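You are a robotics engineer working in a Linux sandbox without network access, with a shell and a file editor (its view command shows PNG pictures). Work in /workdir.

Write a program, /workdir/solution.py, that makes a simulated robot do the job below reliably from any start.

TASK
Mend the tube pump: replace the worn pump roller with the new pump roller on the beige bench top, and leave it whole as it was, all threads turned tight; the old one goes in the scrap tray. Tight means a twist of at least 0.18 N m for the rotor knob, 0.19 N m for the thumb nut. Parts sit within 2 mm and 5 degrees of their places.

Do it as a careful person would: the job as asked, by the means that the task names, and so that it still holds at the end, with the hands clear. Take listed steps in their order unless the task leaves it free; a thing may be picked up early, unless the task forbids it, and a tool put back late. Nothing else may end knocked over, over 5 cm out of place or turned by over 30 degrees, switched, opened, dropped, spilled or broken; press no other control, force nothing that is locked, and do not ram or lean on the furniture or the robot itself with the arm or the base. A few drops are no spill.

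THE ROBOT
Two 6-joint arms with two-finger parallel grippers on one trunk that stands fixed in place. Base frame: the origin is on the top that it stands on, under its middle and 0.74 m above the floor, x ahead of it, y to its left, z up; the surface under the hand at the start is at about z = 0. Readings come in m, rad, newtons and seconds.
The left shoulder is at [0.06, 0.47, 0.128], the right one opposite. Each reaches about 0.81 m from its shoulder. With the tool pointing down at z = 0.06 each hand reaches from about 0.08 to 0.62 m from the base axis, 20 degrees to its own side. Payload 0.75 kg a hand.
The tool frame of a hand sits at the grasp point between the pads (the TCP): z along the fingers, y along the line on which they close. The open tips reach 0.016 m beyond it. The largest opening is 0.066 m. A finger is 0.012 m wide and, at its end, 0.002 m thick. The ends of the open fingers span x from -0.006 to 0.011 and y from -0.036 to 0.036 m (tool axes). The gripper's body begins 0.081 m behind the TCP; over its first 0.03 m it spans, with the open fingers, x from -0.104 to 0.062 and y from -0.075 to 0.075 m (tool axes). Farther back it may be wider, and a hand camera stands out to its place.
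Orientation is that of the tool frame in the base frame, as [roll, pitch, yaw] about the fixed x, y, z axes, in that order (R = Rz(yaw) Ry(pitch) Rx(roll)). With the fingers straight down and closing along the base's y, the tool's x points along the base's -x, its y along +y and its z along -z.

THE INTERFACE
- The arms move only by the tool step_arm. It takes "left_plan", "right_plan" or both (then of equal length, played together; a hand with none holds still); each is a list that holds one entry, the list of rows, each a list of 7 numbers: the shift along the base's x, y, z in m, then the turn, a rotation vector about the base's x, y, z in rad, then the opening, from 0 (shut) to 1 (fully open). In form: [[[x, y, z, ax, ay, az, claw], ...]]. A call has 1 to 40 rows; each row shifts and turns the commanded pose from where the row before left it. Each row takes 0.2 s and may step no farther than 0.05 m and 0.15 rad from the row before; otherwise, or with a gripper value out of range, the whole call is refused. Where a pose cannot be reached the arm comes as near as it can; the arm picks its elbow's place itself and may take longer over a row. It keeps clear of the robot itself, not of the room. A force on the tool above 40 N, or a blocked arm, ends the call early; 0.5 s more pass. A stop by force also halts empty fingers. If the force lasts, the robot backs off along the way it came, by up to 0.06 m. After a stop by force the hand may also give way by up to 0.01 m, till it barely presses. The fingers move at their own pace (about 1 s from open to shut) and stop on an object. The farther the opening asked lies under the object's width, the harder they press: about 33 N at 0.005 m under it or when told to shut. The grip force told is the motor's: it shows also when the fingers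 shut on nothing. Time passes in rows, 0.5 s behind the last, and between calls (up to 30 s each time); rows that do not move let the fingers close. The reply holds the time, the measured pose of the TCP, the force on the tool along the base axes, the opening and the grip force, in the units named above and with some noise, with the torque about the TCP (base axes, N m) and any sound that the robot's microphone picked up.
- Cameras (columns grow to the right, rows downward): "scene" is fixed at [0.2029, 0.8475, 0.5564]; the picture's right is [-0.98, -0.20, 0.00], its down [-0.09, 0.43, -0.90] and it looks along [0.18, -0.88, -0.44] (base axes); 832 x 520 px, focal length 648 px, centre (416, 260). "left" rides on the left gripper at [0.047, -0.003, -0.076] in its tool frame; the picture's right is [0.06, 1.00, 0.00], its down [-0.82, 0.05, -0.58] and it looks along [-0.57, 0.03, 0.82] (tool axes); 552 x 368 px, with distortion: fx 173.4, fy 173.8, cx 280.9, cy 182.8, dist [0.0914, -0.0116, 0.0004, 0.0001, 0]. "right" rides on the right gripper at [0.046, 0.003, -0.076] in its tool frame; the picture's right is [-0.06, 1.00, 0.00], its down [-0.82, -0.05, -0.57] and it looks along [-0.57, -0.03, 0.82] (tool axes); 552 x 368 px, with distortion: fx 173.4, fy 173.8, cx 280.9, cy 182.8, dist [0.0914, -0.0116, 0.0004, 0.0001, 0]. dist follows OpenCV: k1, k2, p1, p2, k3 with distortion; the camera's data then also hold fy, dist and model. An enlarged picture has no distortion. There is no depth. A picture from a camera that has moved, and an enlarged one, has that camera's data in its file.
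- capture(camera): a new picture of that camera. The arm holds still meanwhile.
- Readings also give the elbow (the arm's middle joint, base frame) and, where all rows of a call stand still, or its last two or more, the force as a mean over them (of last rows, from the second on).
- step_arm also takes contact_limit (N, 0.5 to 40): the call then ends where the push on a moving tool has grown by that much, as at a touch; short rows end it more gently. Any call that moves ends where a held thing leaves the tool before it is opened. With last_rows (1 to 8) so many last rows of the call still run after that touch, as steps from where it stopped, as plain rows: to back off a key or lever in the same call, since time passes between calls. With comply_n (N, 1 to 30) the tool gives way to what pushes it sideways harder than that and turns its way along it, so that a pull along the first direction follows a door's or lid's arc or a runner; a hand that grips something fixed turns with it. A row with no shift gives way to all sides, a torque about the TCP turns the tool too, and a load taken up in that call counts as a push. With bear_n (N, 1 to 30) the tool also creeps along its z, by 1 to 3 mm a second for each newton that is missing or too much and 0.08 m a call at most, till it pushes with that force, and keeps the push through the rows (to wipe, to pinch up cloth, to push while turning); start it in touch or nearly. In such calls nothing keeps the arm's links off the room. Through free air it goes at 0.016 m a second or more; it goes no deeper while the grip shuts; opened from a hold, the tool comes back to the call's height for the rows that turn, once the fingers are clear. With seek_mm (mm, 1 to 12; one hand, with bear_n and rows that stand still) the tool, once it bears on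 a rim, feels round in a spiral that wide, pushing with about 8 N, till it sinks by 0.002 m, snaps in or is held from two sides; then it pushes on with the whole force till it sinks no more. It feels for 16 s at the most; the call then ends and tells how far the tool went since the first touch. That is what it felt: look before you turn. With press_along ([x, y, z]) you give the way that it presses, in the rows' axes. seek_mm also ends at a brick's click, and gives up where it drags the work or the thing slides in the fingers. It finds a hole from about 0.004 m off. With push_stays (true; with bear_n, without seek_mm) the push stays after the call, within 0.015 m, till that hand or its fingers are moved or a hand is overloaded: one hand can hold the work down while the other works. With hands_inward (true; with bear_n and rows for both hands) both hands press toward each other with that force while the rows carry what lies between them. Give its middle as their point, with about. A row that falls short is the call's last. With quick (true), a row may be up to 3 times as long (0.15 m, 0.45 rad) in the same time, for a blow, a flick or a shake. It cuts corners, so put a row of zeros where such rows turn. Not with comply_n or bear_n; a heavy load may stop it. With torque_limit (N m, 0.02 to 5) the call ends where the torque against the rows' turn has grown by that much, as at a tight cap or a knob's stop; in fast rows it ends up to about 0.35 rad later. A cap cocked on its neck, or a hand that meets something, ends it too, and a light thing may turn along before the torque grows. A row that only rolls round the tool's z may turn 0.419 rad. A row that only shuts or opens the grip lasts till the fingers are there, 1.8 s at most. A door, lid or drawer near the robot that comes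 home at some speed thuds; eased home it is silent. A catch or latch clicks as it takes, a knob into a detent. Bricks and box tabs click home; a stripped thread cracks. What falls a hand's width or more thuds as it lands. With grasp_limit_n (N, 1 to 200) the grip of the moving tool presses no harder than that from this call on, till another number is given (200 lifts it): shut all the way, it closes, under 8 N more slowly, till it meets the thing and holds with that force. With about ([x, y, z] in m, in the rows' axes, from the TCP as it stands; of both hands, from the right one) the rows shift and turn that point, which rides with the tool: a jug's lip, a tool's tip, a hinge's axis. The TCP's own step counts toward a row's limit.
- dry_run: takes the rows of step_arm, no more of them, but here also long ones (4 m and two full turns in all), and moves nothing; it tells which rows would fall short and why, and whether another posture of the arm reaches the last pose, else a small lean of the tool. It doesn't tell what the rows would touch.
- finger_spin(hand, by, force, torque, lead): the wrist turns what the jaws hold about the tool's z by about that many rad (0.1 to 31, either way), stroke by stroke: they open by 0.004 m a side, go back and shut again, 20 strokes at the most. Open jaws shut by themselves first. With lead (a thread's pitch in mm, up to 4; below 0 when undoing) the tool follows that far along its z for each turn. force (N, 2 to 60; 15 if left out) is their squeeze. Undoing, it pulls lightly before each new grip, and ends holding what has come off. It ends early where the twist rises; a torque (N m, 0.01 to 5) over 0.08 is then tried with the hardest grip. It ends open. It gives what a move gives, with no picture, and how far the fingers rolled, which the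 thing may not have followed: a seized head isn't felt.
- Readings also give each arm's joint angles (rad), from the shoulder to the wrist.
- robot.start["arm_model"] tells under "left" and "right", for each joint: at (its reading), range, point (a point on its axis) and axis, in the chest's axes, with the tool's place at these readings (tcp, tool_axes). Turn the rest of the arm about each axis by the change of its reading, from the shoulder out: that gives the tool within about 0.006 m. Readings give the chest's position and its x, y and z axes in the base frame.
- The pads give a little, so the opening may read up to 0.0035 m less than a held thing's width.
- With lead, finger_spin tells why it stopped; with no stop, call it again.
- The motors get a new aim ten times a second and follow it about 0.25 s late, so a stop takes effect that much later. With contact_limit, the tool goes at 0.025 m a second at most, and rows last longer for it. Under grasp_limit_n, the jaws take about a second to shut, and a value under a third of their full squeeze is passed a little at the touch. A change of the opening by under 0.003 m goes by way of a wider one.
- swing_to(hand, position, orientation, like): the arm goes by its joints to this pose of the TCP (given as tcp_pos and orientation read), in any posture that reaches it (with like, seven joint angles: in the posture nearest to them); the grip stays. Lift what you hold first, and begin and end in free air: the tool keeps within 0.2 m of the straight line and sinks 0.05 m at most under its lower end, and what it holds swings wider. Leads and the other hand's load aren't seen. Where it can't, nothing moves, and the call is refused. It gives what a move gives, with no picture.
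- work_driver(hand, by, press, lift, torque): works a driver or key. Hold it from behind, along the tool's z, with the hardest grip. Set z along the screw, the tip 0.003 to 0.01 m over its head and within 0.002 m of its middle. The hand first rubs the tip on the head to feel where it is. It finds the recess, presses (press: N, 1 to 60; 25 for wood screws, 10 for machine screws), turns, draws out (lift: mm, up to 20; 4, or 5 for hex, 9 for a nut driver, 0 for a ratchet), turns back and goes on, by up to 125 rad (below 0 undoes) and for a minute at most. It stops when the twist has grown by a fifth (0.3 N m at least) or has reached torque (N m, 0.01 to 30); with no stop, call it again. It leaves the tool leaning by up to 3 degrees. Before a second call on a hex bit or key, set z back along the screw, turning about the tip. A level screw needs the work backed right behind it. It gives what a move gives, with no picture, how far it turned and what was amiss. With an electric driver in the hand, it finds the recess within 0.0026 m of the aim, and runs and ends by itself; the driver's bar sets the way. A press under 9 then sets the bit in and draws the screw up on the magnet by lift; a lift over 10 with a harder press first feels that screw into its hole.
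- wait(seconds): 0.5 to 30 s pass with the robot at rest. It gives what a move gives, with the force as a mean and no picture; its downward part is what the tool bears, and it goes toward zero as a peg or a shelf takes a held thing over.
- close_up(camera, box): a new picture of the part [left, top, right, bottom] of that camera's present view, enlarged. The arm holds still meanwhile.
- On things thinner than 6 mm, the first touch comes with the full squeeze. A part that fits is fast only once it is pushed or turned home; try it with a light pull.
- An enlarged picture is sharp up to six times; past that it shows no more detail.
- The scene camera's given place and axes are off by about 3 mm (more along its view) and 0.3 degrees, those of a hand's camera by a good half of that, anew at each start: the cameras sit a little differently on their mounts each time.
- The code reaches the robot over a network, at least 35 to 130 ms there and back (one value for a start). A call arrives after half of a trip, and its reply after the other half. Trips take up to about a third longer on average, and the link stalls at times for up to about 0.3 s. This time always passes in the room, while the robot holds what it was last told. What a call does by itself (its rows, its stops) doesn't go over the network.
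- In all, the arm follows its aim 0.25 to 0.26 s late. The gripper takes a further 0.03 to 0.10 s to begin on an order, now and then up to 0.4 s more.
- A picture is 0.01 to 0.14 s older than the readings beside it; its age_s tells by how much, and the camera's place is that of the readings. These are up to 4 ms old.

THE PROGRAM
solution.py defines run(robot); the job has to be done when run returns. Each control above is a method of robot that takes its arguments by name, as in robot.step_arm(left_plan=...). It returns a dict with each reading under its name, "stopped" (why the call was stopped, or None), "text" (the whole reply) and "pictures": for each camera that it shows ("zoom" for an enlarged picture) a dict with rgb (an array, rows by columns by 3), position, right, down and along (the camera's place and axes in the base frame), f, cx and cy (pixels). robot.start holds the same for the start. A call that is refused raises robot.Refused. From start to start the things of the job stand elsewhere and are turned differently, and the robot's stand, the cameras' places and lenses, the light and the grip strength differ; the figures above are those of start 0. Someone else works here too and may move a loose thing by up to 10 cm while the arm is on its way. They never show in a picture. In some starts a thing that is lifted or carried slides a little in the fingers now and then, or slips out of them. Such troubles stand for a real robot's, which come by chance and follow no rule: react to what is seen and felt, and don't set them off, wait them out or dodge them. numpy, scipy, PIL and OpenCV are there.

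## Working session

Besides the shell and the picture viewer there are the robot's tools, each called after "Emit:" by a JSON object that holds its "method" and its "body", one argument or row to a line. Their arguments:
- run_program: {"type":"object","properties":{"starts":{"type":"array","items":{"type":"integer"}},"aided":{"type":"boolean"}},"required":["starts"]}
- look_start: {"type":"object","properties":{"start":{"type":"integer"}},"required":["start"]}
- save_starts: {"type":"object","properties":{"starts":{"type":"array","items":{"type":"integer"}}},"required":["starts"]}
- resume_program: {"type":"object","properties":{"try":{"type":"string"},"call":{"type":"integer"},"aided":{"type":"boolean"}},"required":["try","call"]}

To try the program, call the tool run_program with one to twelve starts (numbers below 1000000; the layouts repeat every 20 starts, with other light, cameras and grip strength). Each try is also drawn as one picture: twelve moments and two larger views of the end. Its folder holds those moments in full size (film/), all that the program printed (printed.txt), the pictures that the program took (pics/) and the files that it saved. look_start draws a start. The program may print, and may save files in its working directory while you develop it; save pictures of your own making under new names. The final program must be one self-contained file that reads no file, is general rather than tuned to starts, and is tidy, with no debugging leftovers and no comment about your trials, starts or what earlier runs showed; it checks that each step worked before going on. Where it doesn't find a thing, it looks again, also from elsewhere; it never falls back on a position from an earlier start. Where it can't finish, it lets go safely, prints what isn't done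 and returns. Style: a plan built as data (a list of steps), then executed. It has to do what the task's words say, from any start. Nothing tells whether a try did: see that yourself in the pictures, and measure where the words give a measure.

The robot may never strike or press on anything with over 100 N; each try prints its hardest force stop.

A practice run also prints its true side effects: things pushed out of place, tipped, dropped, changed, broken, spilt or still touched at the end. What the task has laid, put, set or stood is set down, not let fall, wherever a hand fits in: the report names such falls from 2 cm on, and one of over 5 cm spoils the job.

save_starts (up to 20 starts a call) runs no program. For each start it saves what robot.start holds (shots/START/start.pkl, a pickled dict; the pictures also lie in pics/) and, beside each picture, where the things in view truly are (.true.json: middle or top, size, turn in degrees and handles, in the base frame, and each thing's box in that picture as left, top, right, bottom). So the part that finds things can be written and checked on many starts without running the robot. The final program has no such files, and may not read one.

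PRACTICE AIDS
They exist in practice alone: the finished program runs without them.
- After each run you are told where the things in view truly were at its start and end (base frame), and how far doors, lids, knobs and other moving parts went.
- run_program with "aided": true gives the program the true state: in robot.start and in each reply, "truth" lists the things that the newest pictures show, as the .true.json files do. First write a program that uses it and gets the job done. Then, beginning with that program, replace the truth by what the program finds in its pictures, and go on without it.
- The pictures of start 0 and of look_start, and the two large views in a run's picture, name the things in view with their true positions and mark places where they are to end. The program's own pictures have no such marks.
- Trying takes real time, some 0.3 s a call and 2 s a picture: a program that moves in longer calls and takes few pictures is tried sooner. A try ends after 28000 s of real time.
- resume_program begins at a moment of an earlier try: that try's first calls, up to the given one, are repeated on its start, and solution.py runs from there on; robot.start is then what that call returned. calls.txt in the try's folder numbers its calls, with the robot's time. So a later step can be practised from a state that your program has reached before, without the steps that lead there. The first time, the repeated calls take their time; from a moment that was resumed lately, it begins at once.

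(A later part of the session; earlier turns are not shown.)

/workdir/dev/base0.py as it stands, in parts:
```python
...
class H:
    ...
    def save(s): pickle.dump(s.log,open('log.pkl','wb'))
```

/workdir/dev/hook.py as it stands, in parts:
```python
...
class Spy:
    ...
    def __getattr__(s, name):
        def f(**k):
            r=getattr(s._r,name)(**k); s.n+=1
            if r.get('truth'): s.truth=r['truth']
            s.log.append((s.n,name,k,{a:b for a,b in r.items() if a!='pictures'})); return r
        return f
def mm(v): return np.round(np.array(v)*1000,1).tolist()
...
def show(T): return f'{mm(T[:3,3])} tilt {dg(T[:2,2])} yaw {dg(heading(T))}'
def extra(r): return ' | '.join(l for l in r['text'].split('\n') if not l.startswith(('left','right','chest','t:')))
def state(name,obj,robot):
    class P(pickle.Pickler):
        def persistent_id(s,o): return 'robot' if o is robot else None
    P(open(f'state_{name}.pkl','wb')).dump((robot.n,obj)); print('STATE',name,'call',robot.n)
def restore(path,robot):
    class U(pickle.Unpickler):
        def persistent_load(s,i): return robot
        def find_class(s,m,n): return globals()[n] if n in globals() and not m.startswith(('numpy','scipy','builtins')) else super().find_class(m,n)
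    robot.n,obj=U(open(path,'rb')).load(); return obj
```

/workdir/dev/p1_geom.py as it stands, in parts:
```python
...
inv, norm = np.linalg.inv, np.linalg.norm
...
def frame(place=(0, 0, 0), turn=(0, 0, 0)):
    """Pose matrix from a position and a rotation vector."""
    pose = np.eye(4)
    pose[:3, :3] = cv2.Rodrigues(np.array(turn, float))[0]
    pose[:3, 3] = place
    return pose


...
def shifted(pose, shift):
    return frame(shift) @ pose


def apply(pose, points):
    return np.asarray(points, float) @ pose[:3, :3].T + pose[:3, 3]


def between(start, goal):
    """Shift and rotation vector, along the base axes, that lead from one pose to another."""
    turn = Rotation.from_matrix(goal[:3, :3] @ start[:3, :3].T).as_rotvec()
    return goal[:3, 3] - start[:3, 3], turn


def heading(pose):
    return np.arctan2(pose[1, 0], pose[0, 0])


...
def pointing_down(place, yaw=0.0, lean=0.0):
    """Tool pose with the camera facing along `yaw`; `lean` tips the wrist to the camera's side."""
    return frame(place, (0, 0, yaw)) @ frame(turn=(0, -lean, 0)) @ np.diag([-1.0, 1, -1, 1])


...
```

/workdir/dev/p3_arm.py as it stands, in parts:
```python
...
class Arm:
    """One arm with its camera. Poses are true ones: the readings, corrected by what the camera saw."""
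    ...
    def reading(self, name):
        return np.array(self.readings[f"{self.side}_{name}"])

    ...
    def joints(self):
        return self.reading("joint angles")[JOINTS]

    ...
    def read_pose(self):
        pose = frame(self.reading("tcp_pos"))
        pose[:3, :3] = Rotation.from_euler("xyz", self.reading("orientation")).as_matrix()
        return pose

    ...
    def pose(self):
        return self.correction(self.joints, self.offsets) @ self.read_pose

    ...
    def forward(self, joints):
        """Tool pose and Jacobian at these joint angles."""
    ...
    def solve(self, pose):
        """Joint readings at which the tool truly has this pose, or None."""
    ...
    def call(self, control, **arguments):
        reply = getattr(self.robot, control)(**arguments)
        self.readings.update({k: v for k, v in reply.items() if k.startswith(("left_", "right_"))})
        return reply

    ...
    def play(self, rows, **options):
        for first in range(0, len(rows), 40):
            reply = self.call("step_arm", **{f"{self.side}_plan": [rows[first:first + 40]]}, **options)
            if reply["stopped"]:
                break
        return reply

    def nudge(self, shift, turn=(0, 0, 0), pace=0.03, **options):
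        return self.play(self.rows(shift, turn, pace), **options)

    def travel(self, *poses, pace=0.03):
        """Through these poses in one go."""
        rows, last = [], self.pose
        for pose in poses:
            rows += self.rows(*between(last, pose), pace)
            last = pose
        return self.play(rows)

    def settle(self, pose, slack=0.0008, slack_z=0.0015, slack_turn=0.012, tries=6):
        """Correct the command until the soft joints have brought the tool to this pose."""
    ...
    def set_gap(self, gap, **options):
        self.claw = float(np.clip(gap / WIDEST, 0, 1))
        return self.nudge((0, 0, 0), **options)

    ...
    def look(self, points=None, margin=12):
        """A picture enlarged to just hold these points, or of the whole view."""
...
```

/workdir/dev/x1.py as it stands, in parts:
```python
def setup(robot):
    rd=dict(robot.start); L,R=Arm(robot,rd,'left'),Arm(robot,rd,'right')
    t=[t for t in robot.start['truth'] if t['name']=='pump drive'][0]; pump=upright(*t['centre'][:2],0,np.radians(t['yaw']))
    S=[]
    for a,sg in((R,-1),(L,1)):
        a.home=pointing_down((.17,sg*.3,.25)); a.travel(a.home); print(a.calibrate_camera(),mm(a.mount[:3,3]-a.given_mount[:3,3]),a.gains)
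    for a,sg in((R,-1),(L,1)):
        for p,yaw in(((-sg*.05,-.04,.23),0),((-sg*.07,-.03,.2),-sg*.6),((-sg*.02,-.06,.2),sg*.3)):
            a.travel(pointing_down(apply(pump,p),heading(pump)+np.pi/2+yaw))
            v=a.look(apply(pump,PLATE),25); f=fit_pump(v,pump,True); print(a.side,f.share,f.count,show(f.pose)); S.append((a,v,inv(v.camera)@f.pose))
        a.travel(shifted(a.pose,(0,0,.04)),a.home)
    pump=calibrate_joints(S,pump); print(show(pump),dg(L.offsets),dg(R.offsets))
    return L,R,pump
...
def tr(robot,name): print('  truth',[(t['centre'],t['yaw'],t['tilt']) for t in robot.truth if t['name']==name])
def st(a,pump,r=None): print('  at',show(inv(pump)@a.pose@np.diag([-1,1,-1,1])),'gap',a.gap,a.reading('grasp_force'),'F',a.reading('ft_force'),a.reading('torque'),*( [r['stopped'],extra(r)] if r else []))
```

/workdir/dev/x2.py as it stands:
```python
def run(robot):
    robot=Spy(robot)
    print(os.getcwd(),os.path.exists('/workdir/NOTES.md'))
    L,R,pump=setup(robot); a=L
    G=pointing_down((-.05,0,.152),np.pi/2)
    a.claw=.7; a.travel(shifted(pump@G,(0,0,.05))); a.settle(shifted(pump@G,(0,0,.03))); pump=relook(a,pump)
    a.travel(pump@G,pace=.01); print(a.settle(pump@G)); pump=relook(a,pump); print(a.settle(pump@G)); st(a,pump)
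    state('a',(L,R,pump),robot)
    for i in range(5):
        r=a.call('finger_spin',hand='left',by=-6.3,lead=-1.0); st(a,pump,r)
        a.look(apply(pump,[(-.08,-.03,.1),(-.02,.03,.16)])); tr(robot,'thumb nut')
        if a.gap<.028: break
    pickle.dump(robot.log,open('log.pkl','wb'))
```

Emit:
{"method": "run_program", "body": {
  "starts": [13],
  "aided": true
}}

```text
start 13: the program crashed; ended at 37 s after 40 calls; force stops 0; side effects: none; picture: runs/006_start13/film.png
truly, at the start (base frame, m): pump roller middle [0.282, 0.227, 0.011], turned 60.0 degrees; pump roller middle [0.329, 0.066, 0.087], turned -90.0 degrees; rotor disc middle [0.32, 0.05, 0.105], turned -90.0 degrees; pump guard middle [0.32, 0.05, 0.124], turned -90.0 degrees; rotor knob middle [0.32, 0.05, 0.122], turned -90.0 degrees; thumb nut middle [0.32, 0.1, 0.134], turned -90.0 degrees; thumb nut middle [0.32, 0.0, 0.134], turned -90.0 degrees; worn pump roller middle [0.302, 0.05, 0.087], turned -90.0 degrees; pump scrap top [0.25, -0.159, 0.004], turned -90.0 degrees; pump drive middle [0.32, 0.05, 0.06], turned -90.0 degrees; scrap tray middle [0.25, -0.159, 0.014], turned -90.0 degrees; leaflet middle [0.551, 0.106, 0.133], turned -88.0 degrees
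truly, at the end (base frame, m): pump roller middle [0.282, 0.227, 0.011], turned 60.0 degrees; pump roller middle [0.329, 0.066, 0.087], turned -90.0 degrees; rotor disc middle [0.32, 0.05, 0.105], turned -90.0 degrees; pump guard middle [0.32, 0.05, 0.124], turned -90.0 degrees; rotor knob middle [0.32, 0.05, 0.122], turned -90.0 degrees; thumb nut middle [0.32, 0.1, 0.134], turned -90.0 degrees; thumb nut middle [0.32, 0.0, 0.134], turned -90.0 degrees; worn pump roller middle [0.302, 0.05, 0.087], turned -90.0 degrees; pump scrap top [0.25, -0.159, 0.004], turned -90.0 degrees; pump drive middle [0.32, 0.05, 0.06], turned -90.0 degrees; scrap tray middle [0.25, -0.159, 0.014], turned -90.0 degrees; leaflet middle [0.551, 0.106, 0.133], turned -88.0 degrees; pinion middle [0.28, -0.41, 0.011], turned -88.0 degrees
/workdir/runs/006_start13 True
True [0.1, 2.1, 0.4] [0.7983 0.7982 0.7513]
True [-1.2, 0.6, 0.1] [0.95   0.9319 0.8655]
right 0.7372013651877133 216 [314.5, 59.6, -0.4] tilt [-0.2, -0.9] yaw -86.4
right 0.6479591836734694 127 [313.5, 60.6, 1.9] tilt [0.1, -2.2] yaw -86.4
right 0.7049808429118773 184 [315.5, 60.0, -1.1] tilt [-0.1, -0.7] yaw -86.4
left 0.7587412587412588 217 [320.3, 43.0, 2.0] tilt [0.2, 1.3] yaw -87.0
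left 0.6467661691542289 130 [320.6, 43.3, 2.2] tilt [0.2, 1.3] yaw -87.0
left 0.735632183908046 192 [320.1, 43.8, 2.1] tilt [0.3, 1.2] yaw -86.9
[317.6, 49.8, 0.0] tilt [0.0, 0.0] yaw -89.4 [0.3, 0.0, 0.1, -0.9, 0.8, -2.2] [-0.2, -0.0, -0.3, -0.3, 1.2, 2.8]
  pump 0.7 265 [317.0, 49.9, 114.8] tilt [0.2, 0.1] yaw -89.4
False
  pump 0.7 265 [316.9, 50.0, 114.9] tilt [0.2, 0.1] yaw -89.4
False
  at [-40.4, -11.5, 194.4] tilt [-1.7, -0.7] yaw 87.0 gap 0.0461 0.1 F [-5.5 -1.3 14.7] [-0.99 -0.23 -0.36]
Traceback (most recent call last):
  File "solution.py", line 528, in run
    state('a',(L,R,pump),robot)
    ~~~~~^^^^^^^^^^^^^^^^^^^^^^
  File "solution.py", line 498, in state
    P(open(f'state_{name}.pkl','wb')).dump((robot.n,obj)); print('STATE',name,'call',robot.n)
    ~~~~~~~~~~~~~~~~~~~~~~~~~~~~~~~~~~~~~~^^^^^^^^^^^^^^^
_pickle.PicklingError: Can't pickle <class '<run_path>.Arm'>: import of module '<run_path>' failed
```

```bash
cd /workdir; ls runs/006_start13/film; tail -22 runs/006_start13/calls.txt | tr '\n' ';'
```

```text
00_0s.png
01_7s.png
02_7s.png
03_13s.png
04_18s.png
05_18s.png
06_24s.png
07_24s.png
08_29s.png
09_34s.png
10_34s.png
11_37s.png
19 22.6 s step_arm;20 23.6 s step_arm;21 24.4 s step_arm;22 25.1 s step_arm;23 25.9 s step_arm;24 26.6 s step_arm;25 27.4 s step_arm;26 27.4 s close_up;27 28.2 s step_arm;28 29.0 s step_arm;29 29.8 s step_arm;30 30.5 s step_arm;31 31.2 s step_arm;32 32.0 s step_arm;33 32.8 s step_arm;34 32.9 s close_up;35 33.7 s step_arm;36 34.4 s step_arm;37 35.2 s step_arm;38 36.0 s step_arm;39 36.7 s step_arm;40 37.5 s step_arm;
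```

View /workdir/runs/006_start13/film.png

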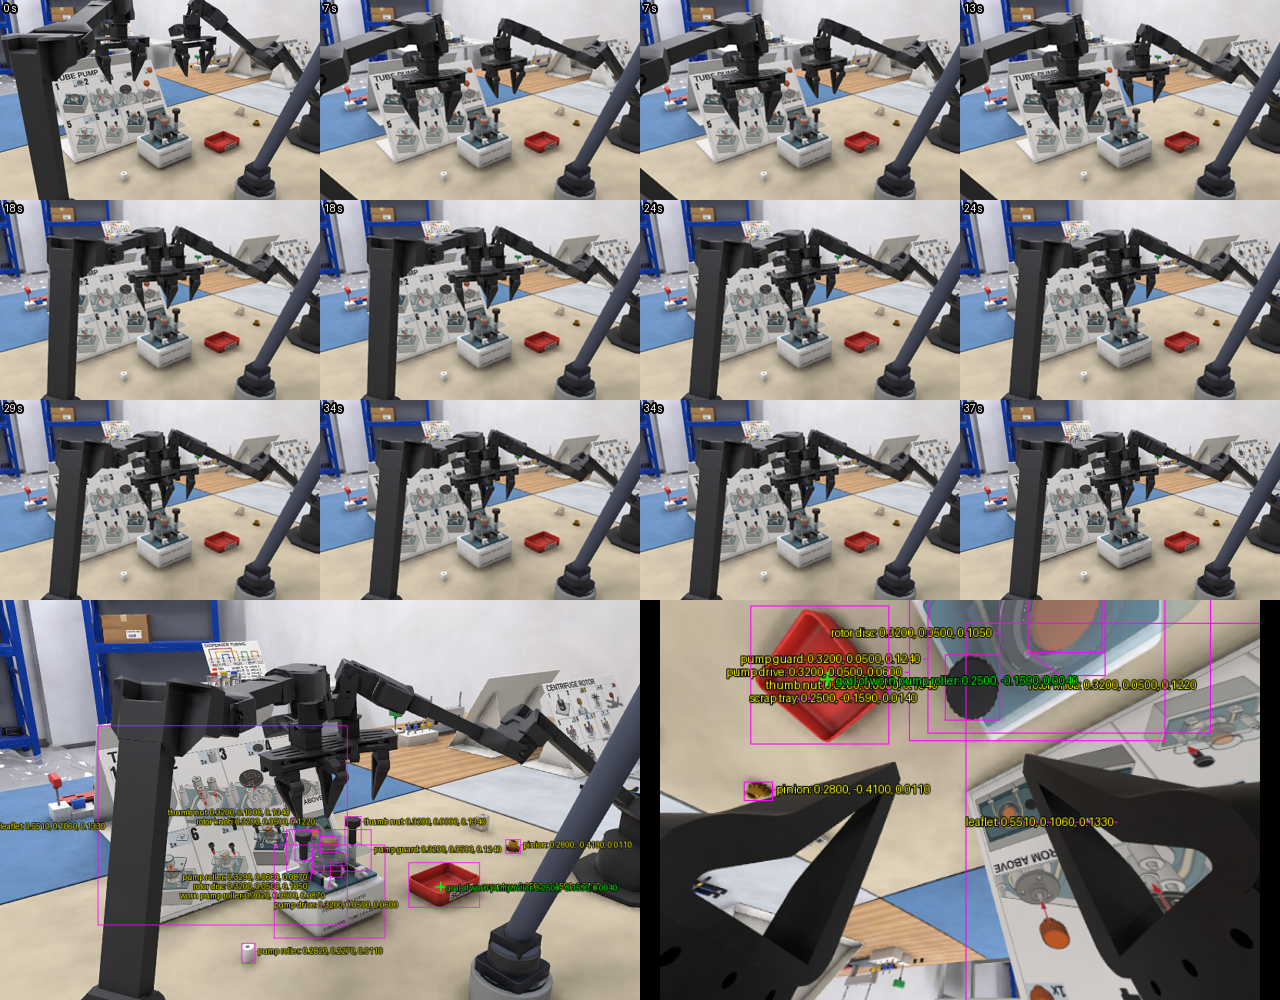

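```bash
cd /workdir; python3 - <<'EOF'
s=open('dev/hook.py').read()
s=s.replace("            s.log.append(","            if name=='step_arm' and (extra(r) or r['stopped']): print('   !',s.n,r['stopped'],extra(r))\n            s.log.append(")
s=s[:s.index('def state(')]+'''def state(name,obj,robot):
    G=globals()
    class P(pickle.Pickler):
        def persistent_id(s,o):
            if o is robot: return 'robot'
            n=getattr(o,'__name__',None)
            if isinstance(n,str) and G.get(n) is o and getattr(o,'__module__','')==__name__: return n
    P(open(f'state_{name}.pkl','wb')).dump((robot.n,obj)); print('STATE',name,'call',robot.n)
def restore(path,robot):
    G=globals()
    class U(pickle.Unpickler):
        def persistent_load(s,i): return robot if i=='robot' else G[i]
    robot.n,obj=U(open(path,'rb')).load(); return obj
'''
s=s.replace("('left','right','chest','t:')","('left_','right_','left joints allow','right joints allow','chest','t:')")
open('dev/hook.py','w').write(s)
s=open('dev/x1.py').read()
s=s.replace("a.travel(shifted(a.pose,(0,0,.04)),a.home)","a.travel(shifted(a.pose,(0,0,.04)),a.home); print(show(a.pose)); a.travel(a.home); print(show(a.pose))")
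open('dev/x1.py','w').write(s)
EOF
cat dev/p1_geom.py dev/p2_vision.py dev/p3_arm.py dev/hook.py dev/x1.py dev/x2.py > solution.py
```

```text
(no output)
```

Emit:
{"method": "run_program", "body": {
  "starts": [13],
  "aided": true
}}

```text
start 13: the program ran to its end; ended at 222 s after 52 calls; force stops 0; side effects: none; picture: runs/007_start13/film.png
truly, at the start (base frame, m): pump roller middle [0.282, 0.227, 0.011], turned 60.0 degrees; pump roller middle [0.329, 0.066, 0.087], turned -90.0 degrees; rotor disc middle [0.32, 0.05, 0.105], turned -90.0 degrees; pump guard middle [0.32, 0.05, 0.124], turned -90.0 degrees; rotor knob middle [0.32, 0.05, 0.122], turned -90.0 degrees; thumb nut middle [0.32, 0.1, 0.134], turned -90.0 degrees; thumb nut middle [0.32, 0.0, 0.134], turned -90.0 degrees; worn pump roller middle [0.302, 0.05, 0.087], turned -90.0 degrees; pump scrap top [0.25, -0.159, 0.004], turned -90.0 degrees; pump drive middle [0.32, 0.05, 0.06], turned -90.0 degrees; scrap tray middle [0.25, -0.159, 0.014], turned -90.0 degrees; leaflet middle [0.551, 0.106, 0.133], turned -88.0 degrees
truly, at the end (base frame, m): pump roller middle [0.282, 0.227, 0.011], turned 60.0 degrees; pump roller middle [0.329, 0.067, 0.087], turned -89.0 degrees; rotor disc middle [0.32, 0.05, 0.105], turned -89.0 degrees; pump guard middle [0.32, 0.05, 0.124], turned -89.0 degrees; rotor knob middle [0.32, 0.05, 0.122], turned -89.0 degrees; thumb nut middle [0.32, 0.1, 0.139], turned -94.0 degrees; thumb nut middle [0.321, 0.001, 0.134], turned -89.0 degrees; worn pump roller middle [0.302, 0.05, 0.087], turned -89.0 degrees; pump scrap top [0.25, -0.159, 0.004], turned -90.0 degrees; pump drive middle [0.32, 0.05, 0.06], turned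 -89.0 degrees; leaflet middle [0.551, 0.106, 0.133], turned -88.0 degrees; pinion middle [0.28, -0.41, 0.011], turned -88.0 degrees; scrap tray middle [0.25, -0.159, 0.014], turned -90.0 degrees; clamp finger middle [0.4, -0.45, 0.018], turned -96.0 degrees
/workdir/runs/007_start13 True
True [0.1, 2.1, 0.4] [0.7983 0.7946 0.7513]
True [-1.2, 0.6, 0.1] [0.95   0.9319 0.8655]
right 0.7372013651877133 216 [314.7, 60.0, -0.1] tilt [-0.2, -0.9] yaw -86.4
right 0.6432160804020101 128 [313.7, 59.6, 0.7] tilt [0.0, -1.4] yaw -86.5
right 0.7049808429118773 184 [315.7, 60.1, -1.0] tilt [-0.1, -0.7] yaw -86.4
   ! 11 None right hand out of reach, approached as far as the arm can: row 1 (row 1: the arm is stretched; short by 0.016 m and 0.0 rad)
[259.4, 26.6, 214.1] tilt [2.0, -0.4] yaw 162.8
[170.2, -297.8, 253.2] tilt [-0.1, 0.6] yaw 180.0
left 0.7342657342657343 210 [319.5, 43.3, 2.1] tilt [0.3, 1.3] yaw -87.0
left 0.5882352941176471 110 [321.0, 43.7, 2.2] tilt [0.2, 1.3] yaw -86.9
left 0.7170542635658915 185 [316.9, 44.4, 0.9] tilt [0.4, 1.4] yaw -87.0
[174.6, 296.4, 253.6] tilt [0.1, -0.3] yaw -179.5
[170.1, 301.8, 251.0] tilt [-0.2, 0.1] yaw -179.8
[317.7, 49.9, 0.0] tilt [0.0, 0.0] yaw -90.0 [0.2, 0.0, 0.1, -1.0, 0.8, -2.8] [-0.1, -0.0, -0.2, -0.2, 1.1, 3.3]
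  pump 0.69 255 [317.9, 50.0, 114.9] tilt [0.0, 0.0] yaw -90.0
False
  pump 0.65 250 [317.4, 50.3, 114.9] tilt [-0.1, 0.0] yaw -90.0
False
  at [-49.3, 0.1, 154.6] tilt [-0.5, -0.3] yaw 90.2 gap 0.046 0.2 F [ 2.3 -2.1  0.1] [ 0.05 -0.01  0.01]
STATE a call 42
  at [-50.2, 2.1, 153.9] tilt [-0.5, -0.5] yaw 89.5 gap 0.0389 0.0 F [-0.5  0.5 -0.5] [-0.01 -0.03 -0.03] None fingers rolled: -6.301 | strokes: 4
  truth [([0.32, 0.1, 0.135], -90.0, 0), ([0.32, 0.0, 0.134], -90.0, 0)]
  at [-50.0, 0.8, 149.5] tilt [0.2, -1.1] yaw 88.7 gap 0.0388 0.0 F [-0.2  0.5  0.5] [ 0.   -0.01  0.  ] None fingers rolled: -6.301 | strokes: 4
  truth [([0.32, 0.1, 0.136], -91.0, 0), ([0.32, 0.0, 0.134], -90.0, 0)]
  at [-50.6, 0.5, 145.6] tilt [0.8, -1.6] yaw 88.6 gap 0.0366 0.1 F [ 0.5 -0.7  1.1] [ 0.02 -0.03 -0.02] None fingers rolled: -6.301 | strokes: 4
  truth [([0.32, 0.1, 0.137], -91.0, 0), ([0.321, 0.0, 0.134], -90.0, 0)]
  at [-51.5, -0.8, 144.0] tilt [1.3, -1.6] yaw 88.0 gap 0.0341 0.0 F [ 0.8 -0.3  0.6] [ 0.05  0.01 -0.03] None fingers rolled: -6.301 | strokes: 4
  truth [([0.32, 0.1, 0.138], -92.0, 0), ([0.321, 0.0, 0.134], -90.0, 0)]
  at [-50.6, 0.3, 143.7] tilt [1.3, -1.8] yaw 87.5 gap 0.0336 0.0 F [-0.9  1.5 -0.1] [-0.02  0.01  0.  ] None fingers rolled: -6.301 | strokes: 4
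  truth [([0.32, 0.1, 0.139], -94.0, 0), ([0.321, 0.001, 0.134], -89.0, 0)]
```

```bash
cd /workdir
cat > dev/x2.py <<'EOF'
def run(robot):
    robot=Spy(robot); t0=time.time()
    L,R,pump=restore('/workdir/runs/007_start13/state_a.pkl',robot); a=L
    def G(yaw,z): return pump@pointing_down((-.05,0,z),yaw)
    def roll(d,**k):
        n=int(np.ceil(abs(d)/.41)); ax=a.read_pose[:3,2]
        return a.play([[0,0,0,*(ax*d/n).tolist(),a.claw]]*n,**k)
    def centre(z):
        p=a.pose; yaw=heading(inv(pump)@p)+np.pi; a.settle(G(yaw,z),tries=3)
    print(a.joints)
    a.set_gap(.036); r=roll(2.4-a.joints[5]) ; print(a.joints); 
    if abs(a.joints[5]-2.4)>.3: sg=-1; roll(sg*(2.4-a.joints[5]))
    else: sg=1
    print('sign',sg,a.joints); centre(.152); st(a,pump)
    r=a.set_gap(0,grasp_limit_n=200); st(a,pump,r)
    for i in range(10):
        r=roll(-.04); print(a.joints[5],a.reading('torque')[2],end='; ')
    roll(.2); a.set_gap(.036); roll(sg*(2.4*sg-a.joints[5]))
    tot=0
    for i in range(11):
        centre(.152+tot/2/np.pi*.001); st(a,pump)
        a.set_gap(0,grasp_limit_n=15); z0=a.pose[2,3]; q0=a.joints[5]
        a.nudge((0,0,.004)); r=roll(-4.8); tot+=abs(a.joints[5]-q0); a.nudge((0,0,.004)); print(i,'turns',round(tot/2/np.pi,2),'dz',mm(a.pose[2,3]-z0),round(time.time()-t0)); st(a,pump,r)
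        if a.pose[2,3]-z0>.004: break
        a.nudge((0,0,-.007)); a.set_gap(.036); roll(4.8)
    a.look(apply(pump,[(-.08,-.03,.1),(-.02,.03,.16)])); tr(robot,'thumb nut')
    a.nudge((0,0,.01)); st(a,pump); a.look(apply(a.pose,[(-.02,-.02,0),(.02,.02,.06)])); tr(robot,'thumb nut')
    a.nudge((0,0,.01)); st(a,pump); a.look(apply(a.pose,[(-.02,-.02,0),(.02,.02,.06)])); tr(robot,'thumb nut')
    state('b',(L,R,pump),robot)
EOF
cat dev/p1_geom.py dev/p2_vision.py dev/p3_arm.py dev/hook.py dev/x1.py dev/x2.py > solution.py
```

```text
(no output)
```

Emit:
{"method": "resume_program", "body": {
  "try": "007_start13",
  "call": 42,
  "aided": true
}}

```text
start 13: the program ran to its end; ended at 171 s after 101 calls; force stops 0; side effects: none; picture: runs/008_start13/film.png
truly, at the start (base frame, m): pump roller middle [0.282, 0.227, 0.011], turned 60.0 degrees; pump roller middle [0.329, 0.066, 0.087], turned -90.0 degrees; rotor disc middle [0.32, 0.05, 0.105], turned -90.0 degrees; pump guard middle [0.32, 0.05, 0.124], turned -90.0 degrees; rotor knob middle [0.32, 0.05, 0.122], turned -90.0 degrees; thumb nut middle [0.32, 0.1, 0.134], turned -90.0 degrees; thumb nut middle [0.32, 0.0, 0.134], turned -90.0 degrees; worn pump roller middle [0.302, 0.05, 0.087], turned -90.0 degrees; pump scrap top [0.25, -0.159, 0.004], turned -90.0 degrees; pump drive middle [0.32, 0.05, 0.06], turned -90.0 degrees; scrap tray middle [0.25, -0.159, 0.014], turned -90.0 degrees; leaflet middle [0.551, 0.106, 0.133], turned -88.0 degrees
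truly, at the end (base frame, m): pump roller middle [0.282, 0.227, 0.011], turned 60.0 degrees; pump roller middle [0.334, 0.076, 0.087], turned -92.0 degrees; rotor disc middle [0.324, 0.06, 0.105], turned -92.0 degrees; pump guard middle [0.324, 0.06, 0.124], turned -92.0 degrees; rotor knob middle [0.324, 0.06, 0.122], turned -92.0 degrees; thumb nut middle [0.329, 0.347, 0.011], turned -10.0 degrees; thumb nut middle [0.323, 0.01, 0.134], turned -92.0 degrees; worn pump roller middle [0.306, 0.061, 0.087], turned -92.0 degrees; pump scrap top [0.25, -0.159, 0.004], turned -90.0 degrees; pump drive middle [0.324, 0.06, 0.06], turned -92.0 degrees; leaflet middle [0.551, 0.106, 0.133], turned -88.0 degrees; pinion middle [0.28, -0.41, 0.011], turned -88.0 degrees; scrap tray middle [0.25, -0.159, 0.014], turned -90.0 degrees; clamp finger middle [0.4, -0.45, 0.018], turned -96.0 degrees
2.28 dz 2.1 114
  at [-48.6, -4.4, 156.1] tilt [1.0, 3.4] yaw 169.6 gap 0.024 12.8 F [-0.8 -1.2 -8.7] [-0.1   0.05 -0.04] None 
  at [-50.1, 0.4, 153.7] tilt [0.1, 0.2] yaw -104.8 gap 0.0357 0.1 F [ 2.5 -2.7  0.2] [ 0.01  0.03 -0.04]
3 turns 3.04 dz -0.6 136
  at [-49.2, -5.3, 152.1] tilt [1.3, 3.9] yaw 169.3 gap 0.0228 12.4 F [ -0.8  -1.3 -13.1] [-0.11 -0.04  0.02] None 
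  at [-50.6, -0.5, 153.7] tilt [0.1, 0.3] yaw -104.9 gap 0.0355 0.1 F [ 2.5 -3.1  0. ] [0.01 0.08 0.02]
4 turns 3.8 dz 1.7 161
  at [-47.9, -3.9, 155.6] tilt [1.1, 2.7] yaw 169.1 gap 0.023 12.5 F [  2.3  -4.8 -10.9] [-0.12 -0.02 -0.07] None 
  at [-49.8, -0.8, 157.2] tilt [-0.3, -0.2] yaw -104.9 gap 0.0362 0.1 F [ 1.4 -1.6  0.8] [ 0.07  0.   -0.02]
5 turns 4.56 dz 0.6 184
  at [-49.3, -3.1, 157.4] tilt [0.9, 2.4] yaw 170.0 gap 0.0235 12.7 F [-0.6  0.  -9. ] [-0.12 -0.06  0.01] None 
  at [-50.6, -1.4, 155.8] tilt [0.2, 0.0] yaw -104.0 gap 0.0356 0.1 F [-0.6 -0.1 -1.8] [-0.01 -0.12 -0.02]
6 turns 5.32 dz 2.3 208
  at [-51.1, -2.9, 159.0] tilt [1.2, 3.8] yaw 170.6 gap 0.0245 12.7 F [ -0.9   0.7 -10. ] [-0.08 -0.1   0.01] None 
  at [-50.3, -0.2, 157.1] tilt [0.1, 0.2] yaw -103.9 gap 0.0367 0.2 F [ 2.  -2.8  0.7] [ 0.03 -0.01 -0.01]
7 turns 6.08 dz 2.0 231
  at [-50.2, -5.1, 158.1] tilt [1.4, 3.8] yaw 170.3 gap 0.0235 12.7 F [ -0.7   0.  -12.9] [-0.12 -0.11  0.01] None 
  at [-50.1, 0.7, 158.0] tilt [0.1, 0.1] yaw -104.1 gap 0.0363 0.1 F [ 2.5 -2.5  0.1] [0.   0.09 0.04]
   ! 137 stopped in row 12 (left hand): the held thing left the tool; the commanded pose is now the measured one heard: thud | stopped in row 12 (left hand): the held thing left the tool; the commanded pose is now the measured one
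8 turns 6.76 dz 4.6 255
  at [-51.6, -3.4, 162.3] tilt [2.3, 3.1] yaw 142.4 gap 0.0 1.0 F [-0.5  1.7 -1.3] [-0.05 -0.02 -0.01] stopped in row 12 (left hand): the held thing left the tool; the commanded pose is now the measured one heard: thud | stopped in row 12 (left hand): the held thing left the tool; the commanded pose is now the measured one
  truth [([0.329, 0.347, 0.011], -10.0, 80), ([0.323, 0.01, 0.134], -92.0, 0)]
  at [-51.6, -3.3, 170.0] tilt [2.5, 3.2] yaw 142.3 gap 0.0 2.0 F [-1.3  2.1 -1.7] [-0.06 -0.02  0.  ]
  truth [([0.329, 0.347, 0.011], -10.0, 80), ([0.323, 0.01, 0.134], -92.0, 0)]
  at [-51.2, -3.4, 180.8] tilt [2.5, 3.2] yaw 142.3 gap 0.0 1.4 F [-0.9  1.2 -2. ] [-0.08 -0.02  0.  ]
  truth [([0.329, 0.347, 0.011], -10.0, 80), ([0.323, 0.01, 0.134], -92.0, 0)]
STATE b call 143
```

```bash
cd /workdir; head -14 runs/008_start13/printed.txt | cut -c1-330; sed -n '43,80p' runs/008_start13/calls.txt | tr '\n' ';'; ls runs/008_start13/film; python3 -c "
from PIL import Image
import glob
fs=sorted(glob.glob('runs/008_start13/film/*'))
print(Image.open(fs[0]).size)
W=Image.new('RGB',(1600,800))
for k,f in enumerate(fs[3:11]):
    im=Image.open(f); w,h=im.size; W.paste(im.crop((int(w*.36),int(h*.3),int(w*.36+h*.5),int(h*.8))).resize((400,400),Image.LANCZOS),((k%4)*400,(k//4)*400))
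W.save('tmp/a.png')"
```

```text
[0.96  0.321 1.379 0.017 1.415 1.014]
[ 0.951  0.325  1.358  0.044  1.456 -0.377]
sign -1 [0.951 0.351 1.316 0.031 1.504 2.395]
  at [-50.2, 0.1, 151.8] tilt [-0.0, -0.1] yaw 169.7 gap 0.0362 0.0 F [ 2.1 -3.   0.9] [0.06 0.01 0.02]
  at [-50.3, 0.0, 151.8] tilt [-0.1, -0.1] yaw 169.9 gap 0.0241 32.7 F [ 3.3 -3.9 -0.2] [0.   0.01 0.04] None 
2.431 -0.09; 2.478 -0.05; 2.515 -0.03; 2.552 -0.06; 2.594 -0.05; 2.635 -0.03; 2.683 -0.02; 2.723 -0.02; 2.768 0.0; 2.805 -0.04;   at [-50.4, -0.4, 152.1] tilt [-0.1, 0.3] yaw -105.5 gap 0.0364 0.2 F [ 2.1 -2.  -0.8] [ 0.03  0.02 -0.01]
0 turns 0.76 dz 2.6 63
  at [-53.6, -2.2, 154.8] tilt [1.3, 3.5] yaw 169.3 gap 0.025 13.1 F [-3.4  3.9 -9.7] [-0.02 -0.08  0.  ] None 
  at [-50.4, -0.6, 151.7] tilt [0.2, 0.1] yaw -104.9 gap 0.0361 0.1 F [ 1.5 -3.2  0.8] [0.04 0.02 0.  ]
1 turns 1.52 dz 2.0 93
  at [-49.5, -3.3, 153.6] tilt [1.2, 2.7] yaw 169.6 gap 0.0243 12.5 F [  1.   -2.3 -14. ] [-0.14 -0.09 -0.04] None 
  at [-49.7, -0.7, 154.5] tilt [0.4, 0.1] yaw -104.6 gap 0.0362 0.0 F [ 1.7 -3.2  0.2] [ 0.05  0.01 -0.03]
2 turns 2.28 dz 2.1 114
  at [-48.6, -4.4, 156.1] tilt [1.0, 3.4] yaw 169.6 gap 0.024 12.8 F [-0.8 -1.2 -8.7] [-0.1   0.05 -0.04] None 
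43 45.7 s step_arm;44 47.0 s step_arm;45 49.1 s step_arm;46 49.9 s step_arm;47 50.6 s step_arm;48 51.4 s step_arm;49 52.5 s step_arm;50 53.2 s step_arm;51 54.0 s step_arm;52 54.8 s step_arm;53 55.5 s step_arm;54 56.2 s step_arm;55 57.1 s step_arm;56 57.9 s step_arm;57 58.6 s step_arm;58 59.4 s step_arm;59 60.1 s step_arm;60 61.0 s step_arm;61 61.9 s step_arm;62 65.1 s step_arm;63 65.8 s step_arm;64 66.6 s step_arm;65 67.9 s step_arm;66 68.7 s step_arm;67 71.7 s step_arm;68 72.5 s step_arm;69 73.2 s step_arm;70 74.2 s step_arm;71 77.1 s step_arm;72 78.0 s step_arm;73 78.8 s step_arm;74 79.5 s step_arm;75 80.9 s step_arm;76 81.6 s step_arm;77 84.6 s step_arm;78 85.5 s step_arm;79 86.2 s step_arm;80 87.2 s step_arm;00_0s.png
01_13s.png
02_31s.png
03_41s.png
04_58s.png
05_72s.png
06_90s.png
07_102s.png
08_120s.png
09_133s.png
10_159s.png
11_171s.png
(640, 400)
```

View /workdir/tmp/a.png

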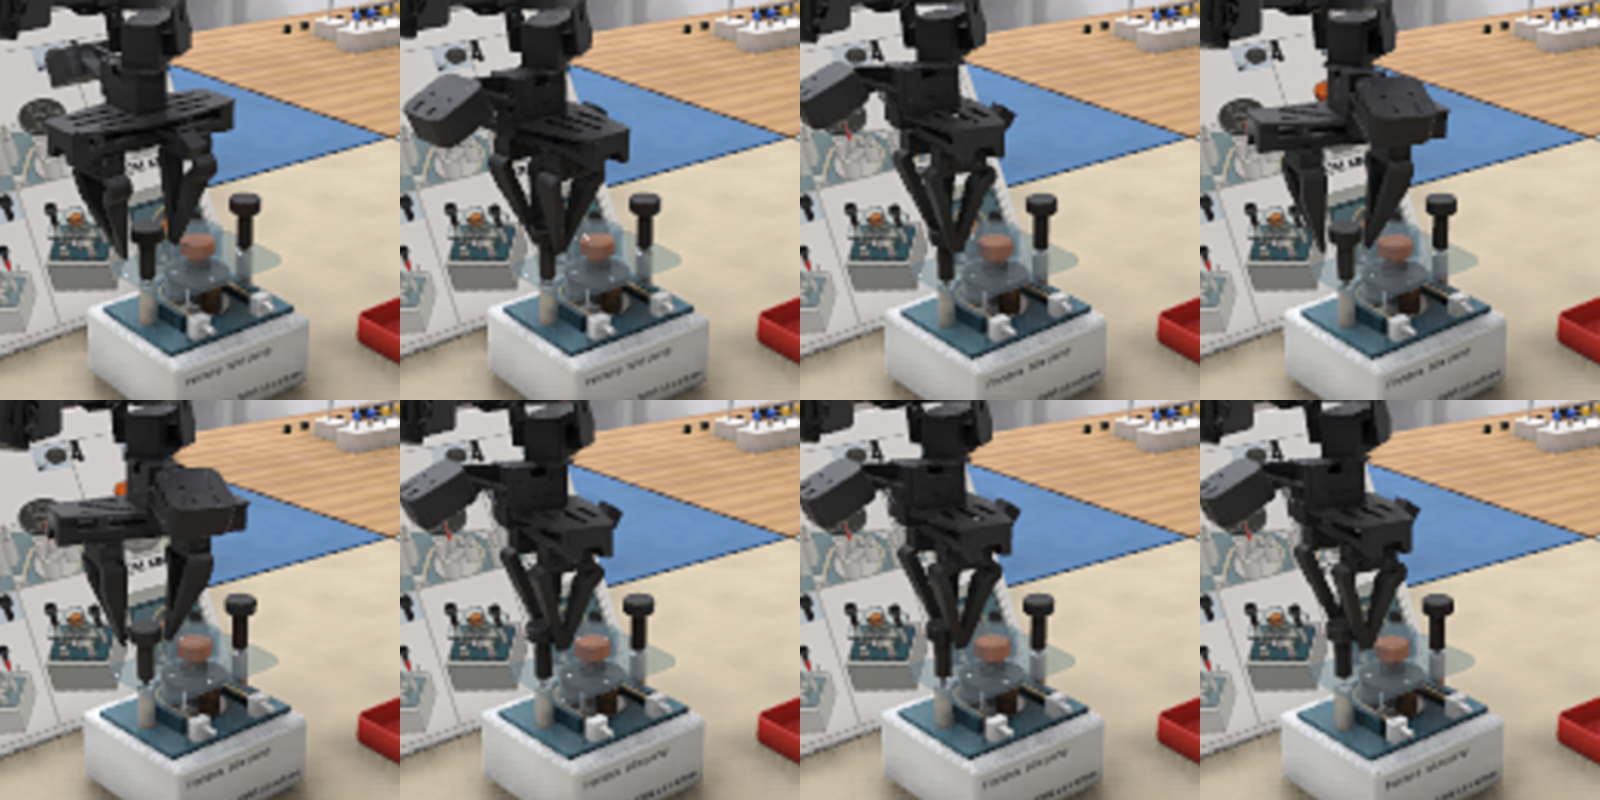

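```bash
cd /workdir
cat > dev/m7.py <<'EOF'
exec(open('dev/p1_geom.py').read()+open('dev/p2_vision.py').read()+open('dev/p3_arm.py').read())
import pickle
np.set_printoptions(suppress=True,linewidth=200,precision=4)
class Rb: pass
import matplotlib
EOF
sed -i '/matplotlib/d' dev/m7.py; cat >> dev/m7.py <<'EOF'
for run,stn,h in(('004_start13',13,'left'),('005_start6',6,'left'),('005_start6',6,'right'),('005_start7',7,'right'),('003_start11',11,'left')):
    rb=Rb(); rb.start=pickle.load(open(f'shots/{stn}/start.pkl','rb')); rd=dict(rb.start); a=Arm(rb,rd,h)
    cmd=pointing_down(a.read_pose[:3,3]); L=pickle.load(open(f'runs/{run}/log.pkl','rb'))
    def ik(T,q):
        q=q.copy()
        for i in range(8):
            n,Jc=a.forward(q); q+=np.linalg.solve(Jc.T@Jc+1e-7*np.eye(6),Jc.T@np.concatenate(between(n,T)))
        return q
    D=[];qp=a.joints; TT=[]
    print(run,h,a.reading('orientation'))
    for n,k,r,s in L:
        if n!='step_arm' or h+'_plan' not in k: continue
        if 'out of reach' in r['text'] or r['stopped']: print('break',r['text'][-300:]); break
        for row in k[h+'_plan'][0]:
            cmd[:3,3]+=row[:3]; cmd[:3,:3]=frame(turn=row[3:6])[:3,:3]@cmd[:3,:3]
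        rd.update(s); q=ik(a.read_pose,a.joints); qc=ik(cmd,q); tau=a.forward(q)[1].T@np.r_[a.reading('ft_force'),a.reading('torque')]
        D.append(np.r_[qc-q,q-qp,tau]); qp=q
    D=np.array(D)
    for j in range(6):
        up,dn=D[D[:,6+j]>.003,j]*1000,D[D[:,6+j]<-.003,j]*1000
        p=np.polyfit(D[:,j],D[:,12+j],1)
        print(f'  j{j} n={len(D)} up {np.mean(up):.1f}±{np.std(up):.1f} down {np.mean(dn):.1f}±{np.std(dn):.1f} range {D[:,j].min()*1000:.0f}..{D[:,j].max()*1000:.0f}  K {-p[0]:.1f} zero at {-p[1]/p[0]*1000:.1f} resid {np.std(D[:,12+j]-np.polyval(p,D[:,j])):.3f}')
EOF
python3 dev/m7.py 2>&1 | grep -v Warn
```

```text
004_start13 left [ 3.131 -0.009  3.138]
  j0 n=221 up 2.6±3.0 down -2.4±1.5 range -8..13  K 5.7 zero at -1.9 resid 0.260
  j1 n=221 up -3.3±2.5 down -26.1±8.4 range -37..4  K -13.4 zero at -25.4 resid 0.373
  j2 n=221 up 13.4±5.4 down 1.7±5.3 range -13..24  K 75.5 zero at 7.6 resid 0.605
  j3 n=221 up 3.5±2.2 down -1.9±2.4 range -9..9  K 4.5 zero at 1.1 resid 0.107
  j4 n=221 up -16.6±4.2 down -20.9±3.7 range -29..-3  K -70.5 zero at -17.8 resid 0.511
  j5 n=221 up 5.5±3.0 down -2.1±3.9 range -10..14  K 1.2 zero at 1.6 resid 0.020
005_start6 left [ 3.131 -0.01   3.137]
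  j0 n=24 up 3.8±2.4 down -3.7±1.0 range -5..8  K 17.5 zero at 0.1 resid 0.194
  j1 n=24 up -2.7±10.2 down -12.9±12.9 range -36..15  K -2.5 zero at -45.5 resid 0.332
  j2 n=24 up 19.8±10.1 down 6.7±15.4 range -24..31  K 19.6 zero at 13.9 resid 0.706
  j3 n=24 up 1.7±2.9 down -5.5±3.7 range -12..12  K 2.3 zero at -8.0 resid 0.088
  j4 n=24 up -18.0±5.3 down -19.4±7.4 range -33..-3  K -33.2 zero at -19.8 resid 0.496
  j5 n=24 up 8.5±3.2 down 1.3±2.2 range -3..13  K 0.2 zero at -45.8 resid 0.016
005_start6 right [-3.13  -0.007 -3.138]
  j0 n=24 up 3.8±2.8 down -3.4±5.7 range -11..7  K 2.1 zero at -18.1 resid 0.230
  j1 n=24 up 9.6±7.6 down -3.1±7.7 range -25..20  K 0.5 zero at 265.1 resid 0.430
  j2 n=24 up 6.3±11.4 down -14.6±16.5 range -43..23  K 21.2 zero at -0.8 resid 0.641
  j3 n=24 up 0.8±3.6 down -1.5±2.8 range -7..7  K 1.4 zero at -15.0 resid 0.106
  j4 n=24 up -8.2±7.5 down -14.7±8.0 range -27..9  K -22.4 zero at -12.7 resid 0.452
  j5 n=24 up 7.2±3.3 down 1.1±5.4 range -9..12  K 0.2 zero at -8.7 resid 0.016
005_start7 right [-3.129 -0.009 -3.138]
break 0.291]
right hand out of reach, approached as far as the arm can: row 9 (row 9: the arm is stretched; short by 0.003 m and 0.052 rad)
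right joints allow a turn about the tool's z of: [1.396, -4.538]
chest position: [-0.0, 0.0001, 0.128]
chest axes: [[1.0, 0.0, 0.0], [0.0, 1.0, 0.0], [0.0, 0.0, 1.0]]
  j0 n=15 up 4.3±1.5 down 0.0±2.7 range -3..6  K 26.4 zero at 2.1 resid 0.170
  j1 n=15 up -6.4±6.8 down -27.9±13.7 range -43..3  K -3.1 zero at -42.4 resid 0.472
  j2 n=15 up 27.7±8.4 down 20.4±15.1 range -9..40  K 17.1 zero at 21.0 resid 0.722
  j3 n=15 up 0.8±4.6 down -2.8±4.8 range -10..7  K -4.2 zero at 3.3 resid 0.090
  j4 n=15 up -18.5±7.8 down -28.7±7.2 range -37..-3  K -5.8 zero at -13.4 resid 0.609
  j5 n=15 up 6.0±2.5 down 2.1±3.0 range -1..11  K 1.6 zero at 0.8 resid 0.015
003_start11 left [ 3.131 -0.007  3.138]
  j0 n=30 up 1.0±2.9 down -0.7±2.6 range -7..6  K 23.7 zero at -2.9 resid 0.235
  j1 n=30 up 3.8±6.7 down -16.6±9.4 range -29..14  K -3.4 zero at -39.1 resid 0.215
  j2 n=30 up 7.8±5.1 down -2.4±8.8 range -20..17  K 54.9 zero at 1.1 resid 0.552
  j3 n=30 up 2.3±6.1 down -0.4±5.5 range -10..13  K -2.8 zero at 9.0 resid 0.104
  j4 n=30 up -11.6±6.3 down -15.9±3.6 range -23..1  K -49.8 zero at -11.4 resid 0.444
  j5 n=30 up 4.3±3.8 down 1.1±2.2 range -2..16  K 0.9 zero at 6.8 resid 0.020
```

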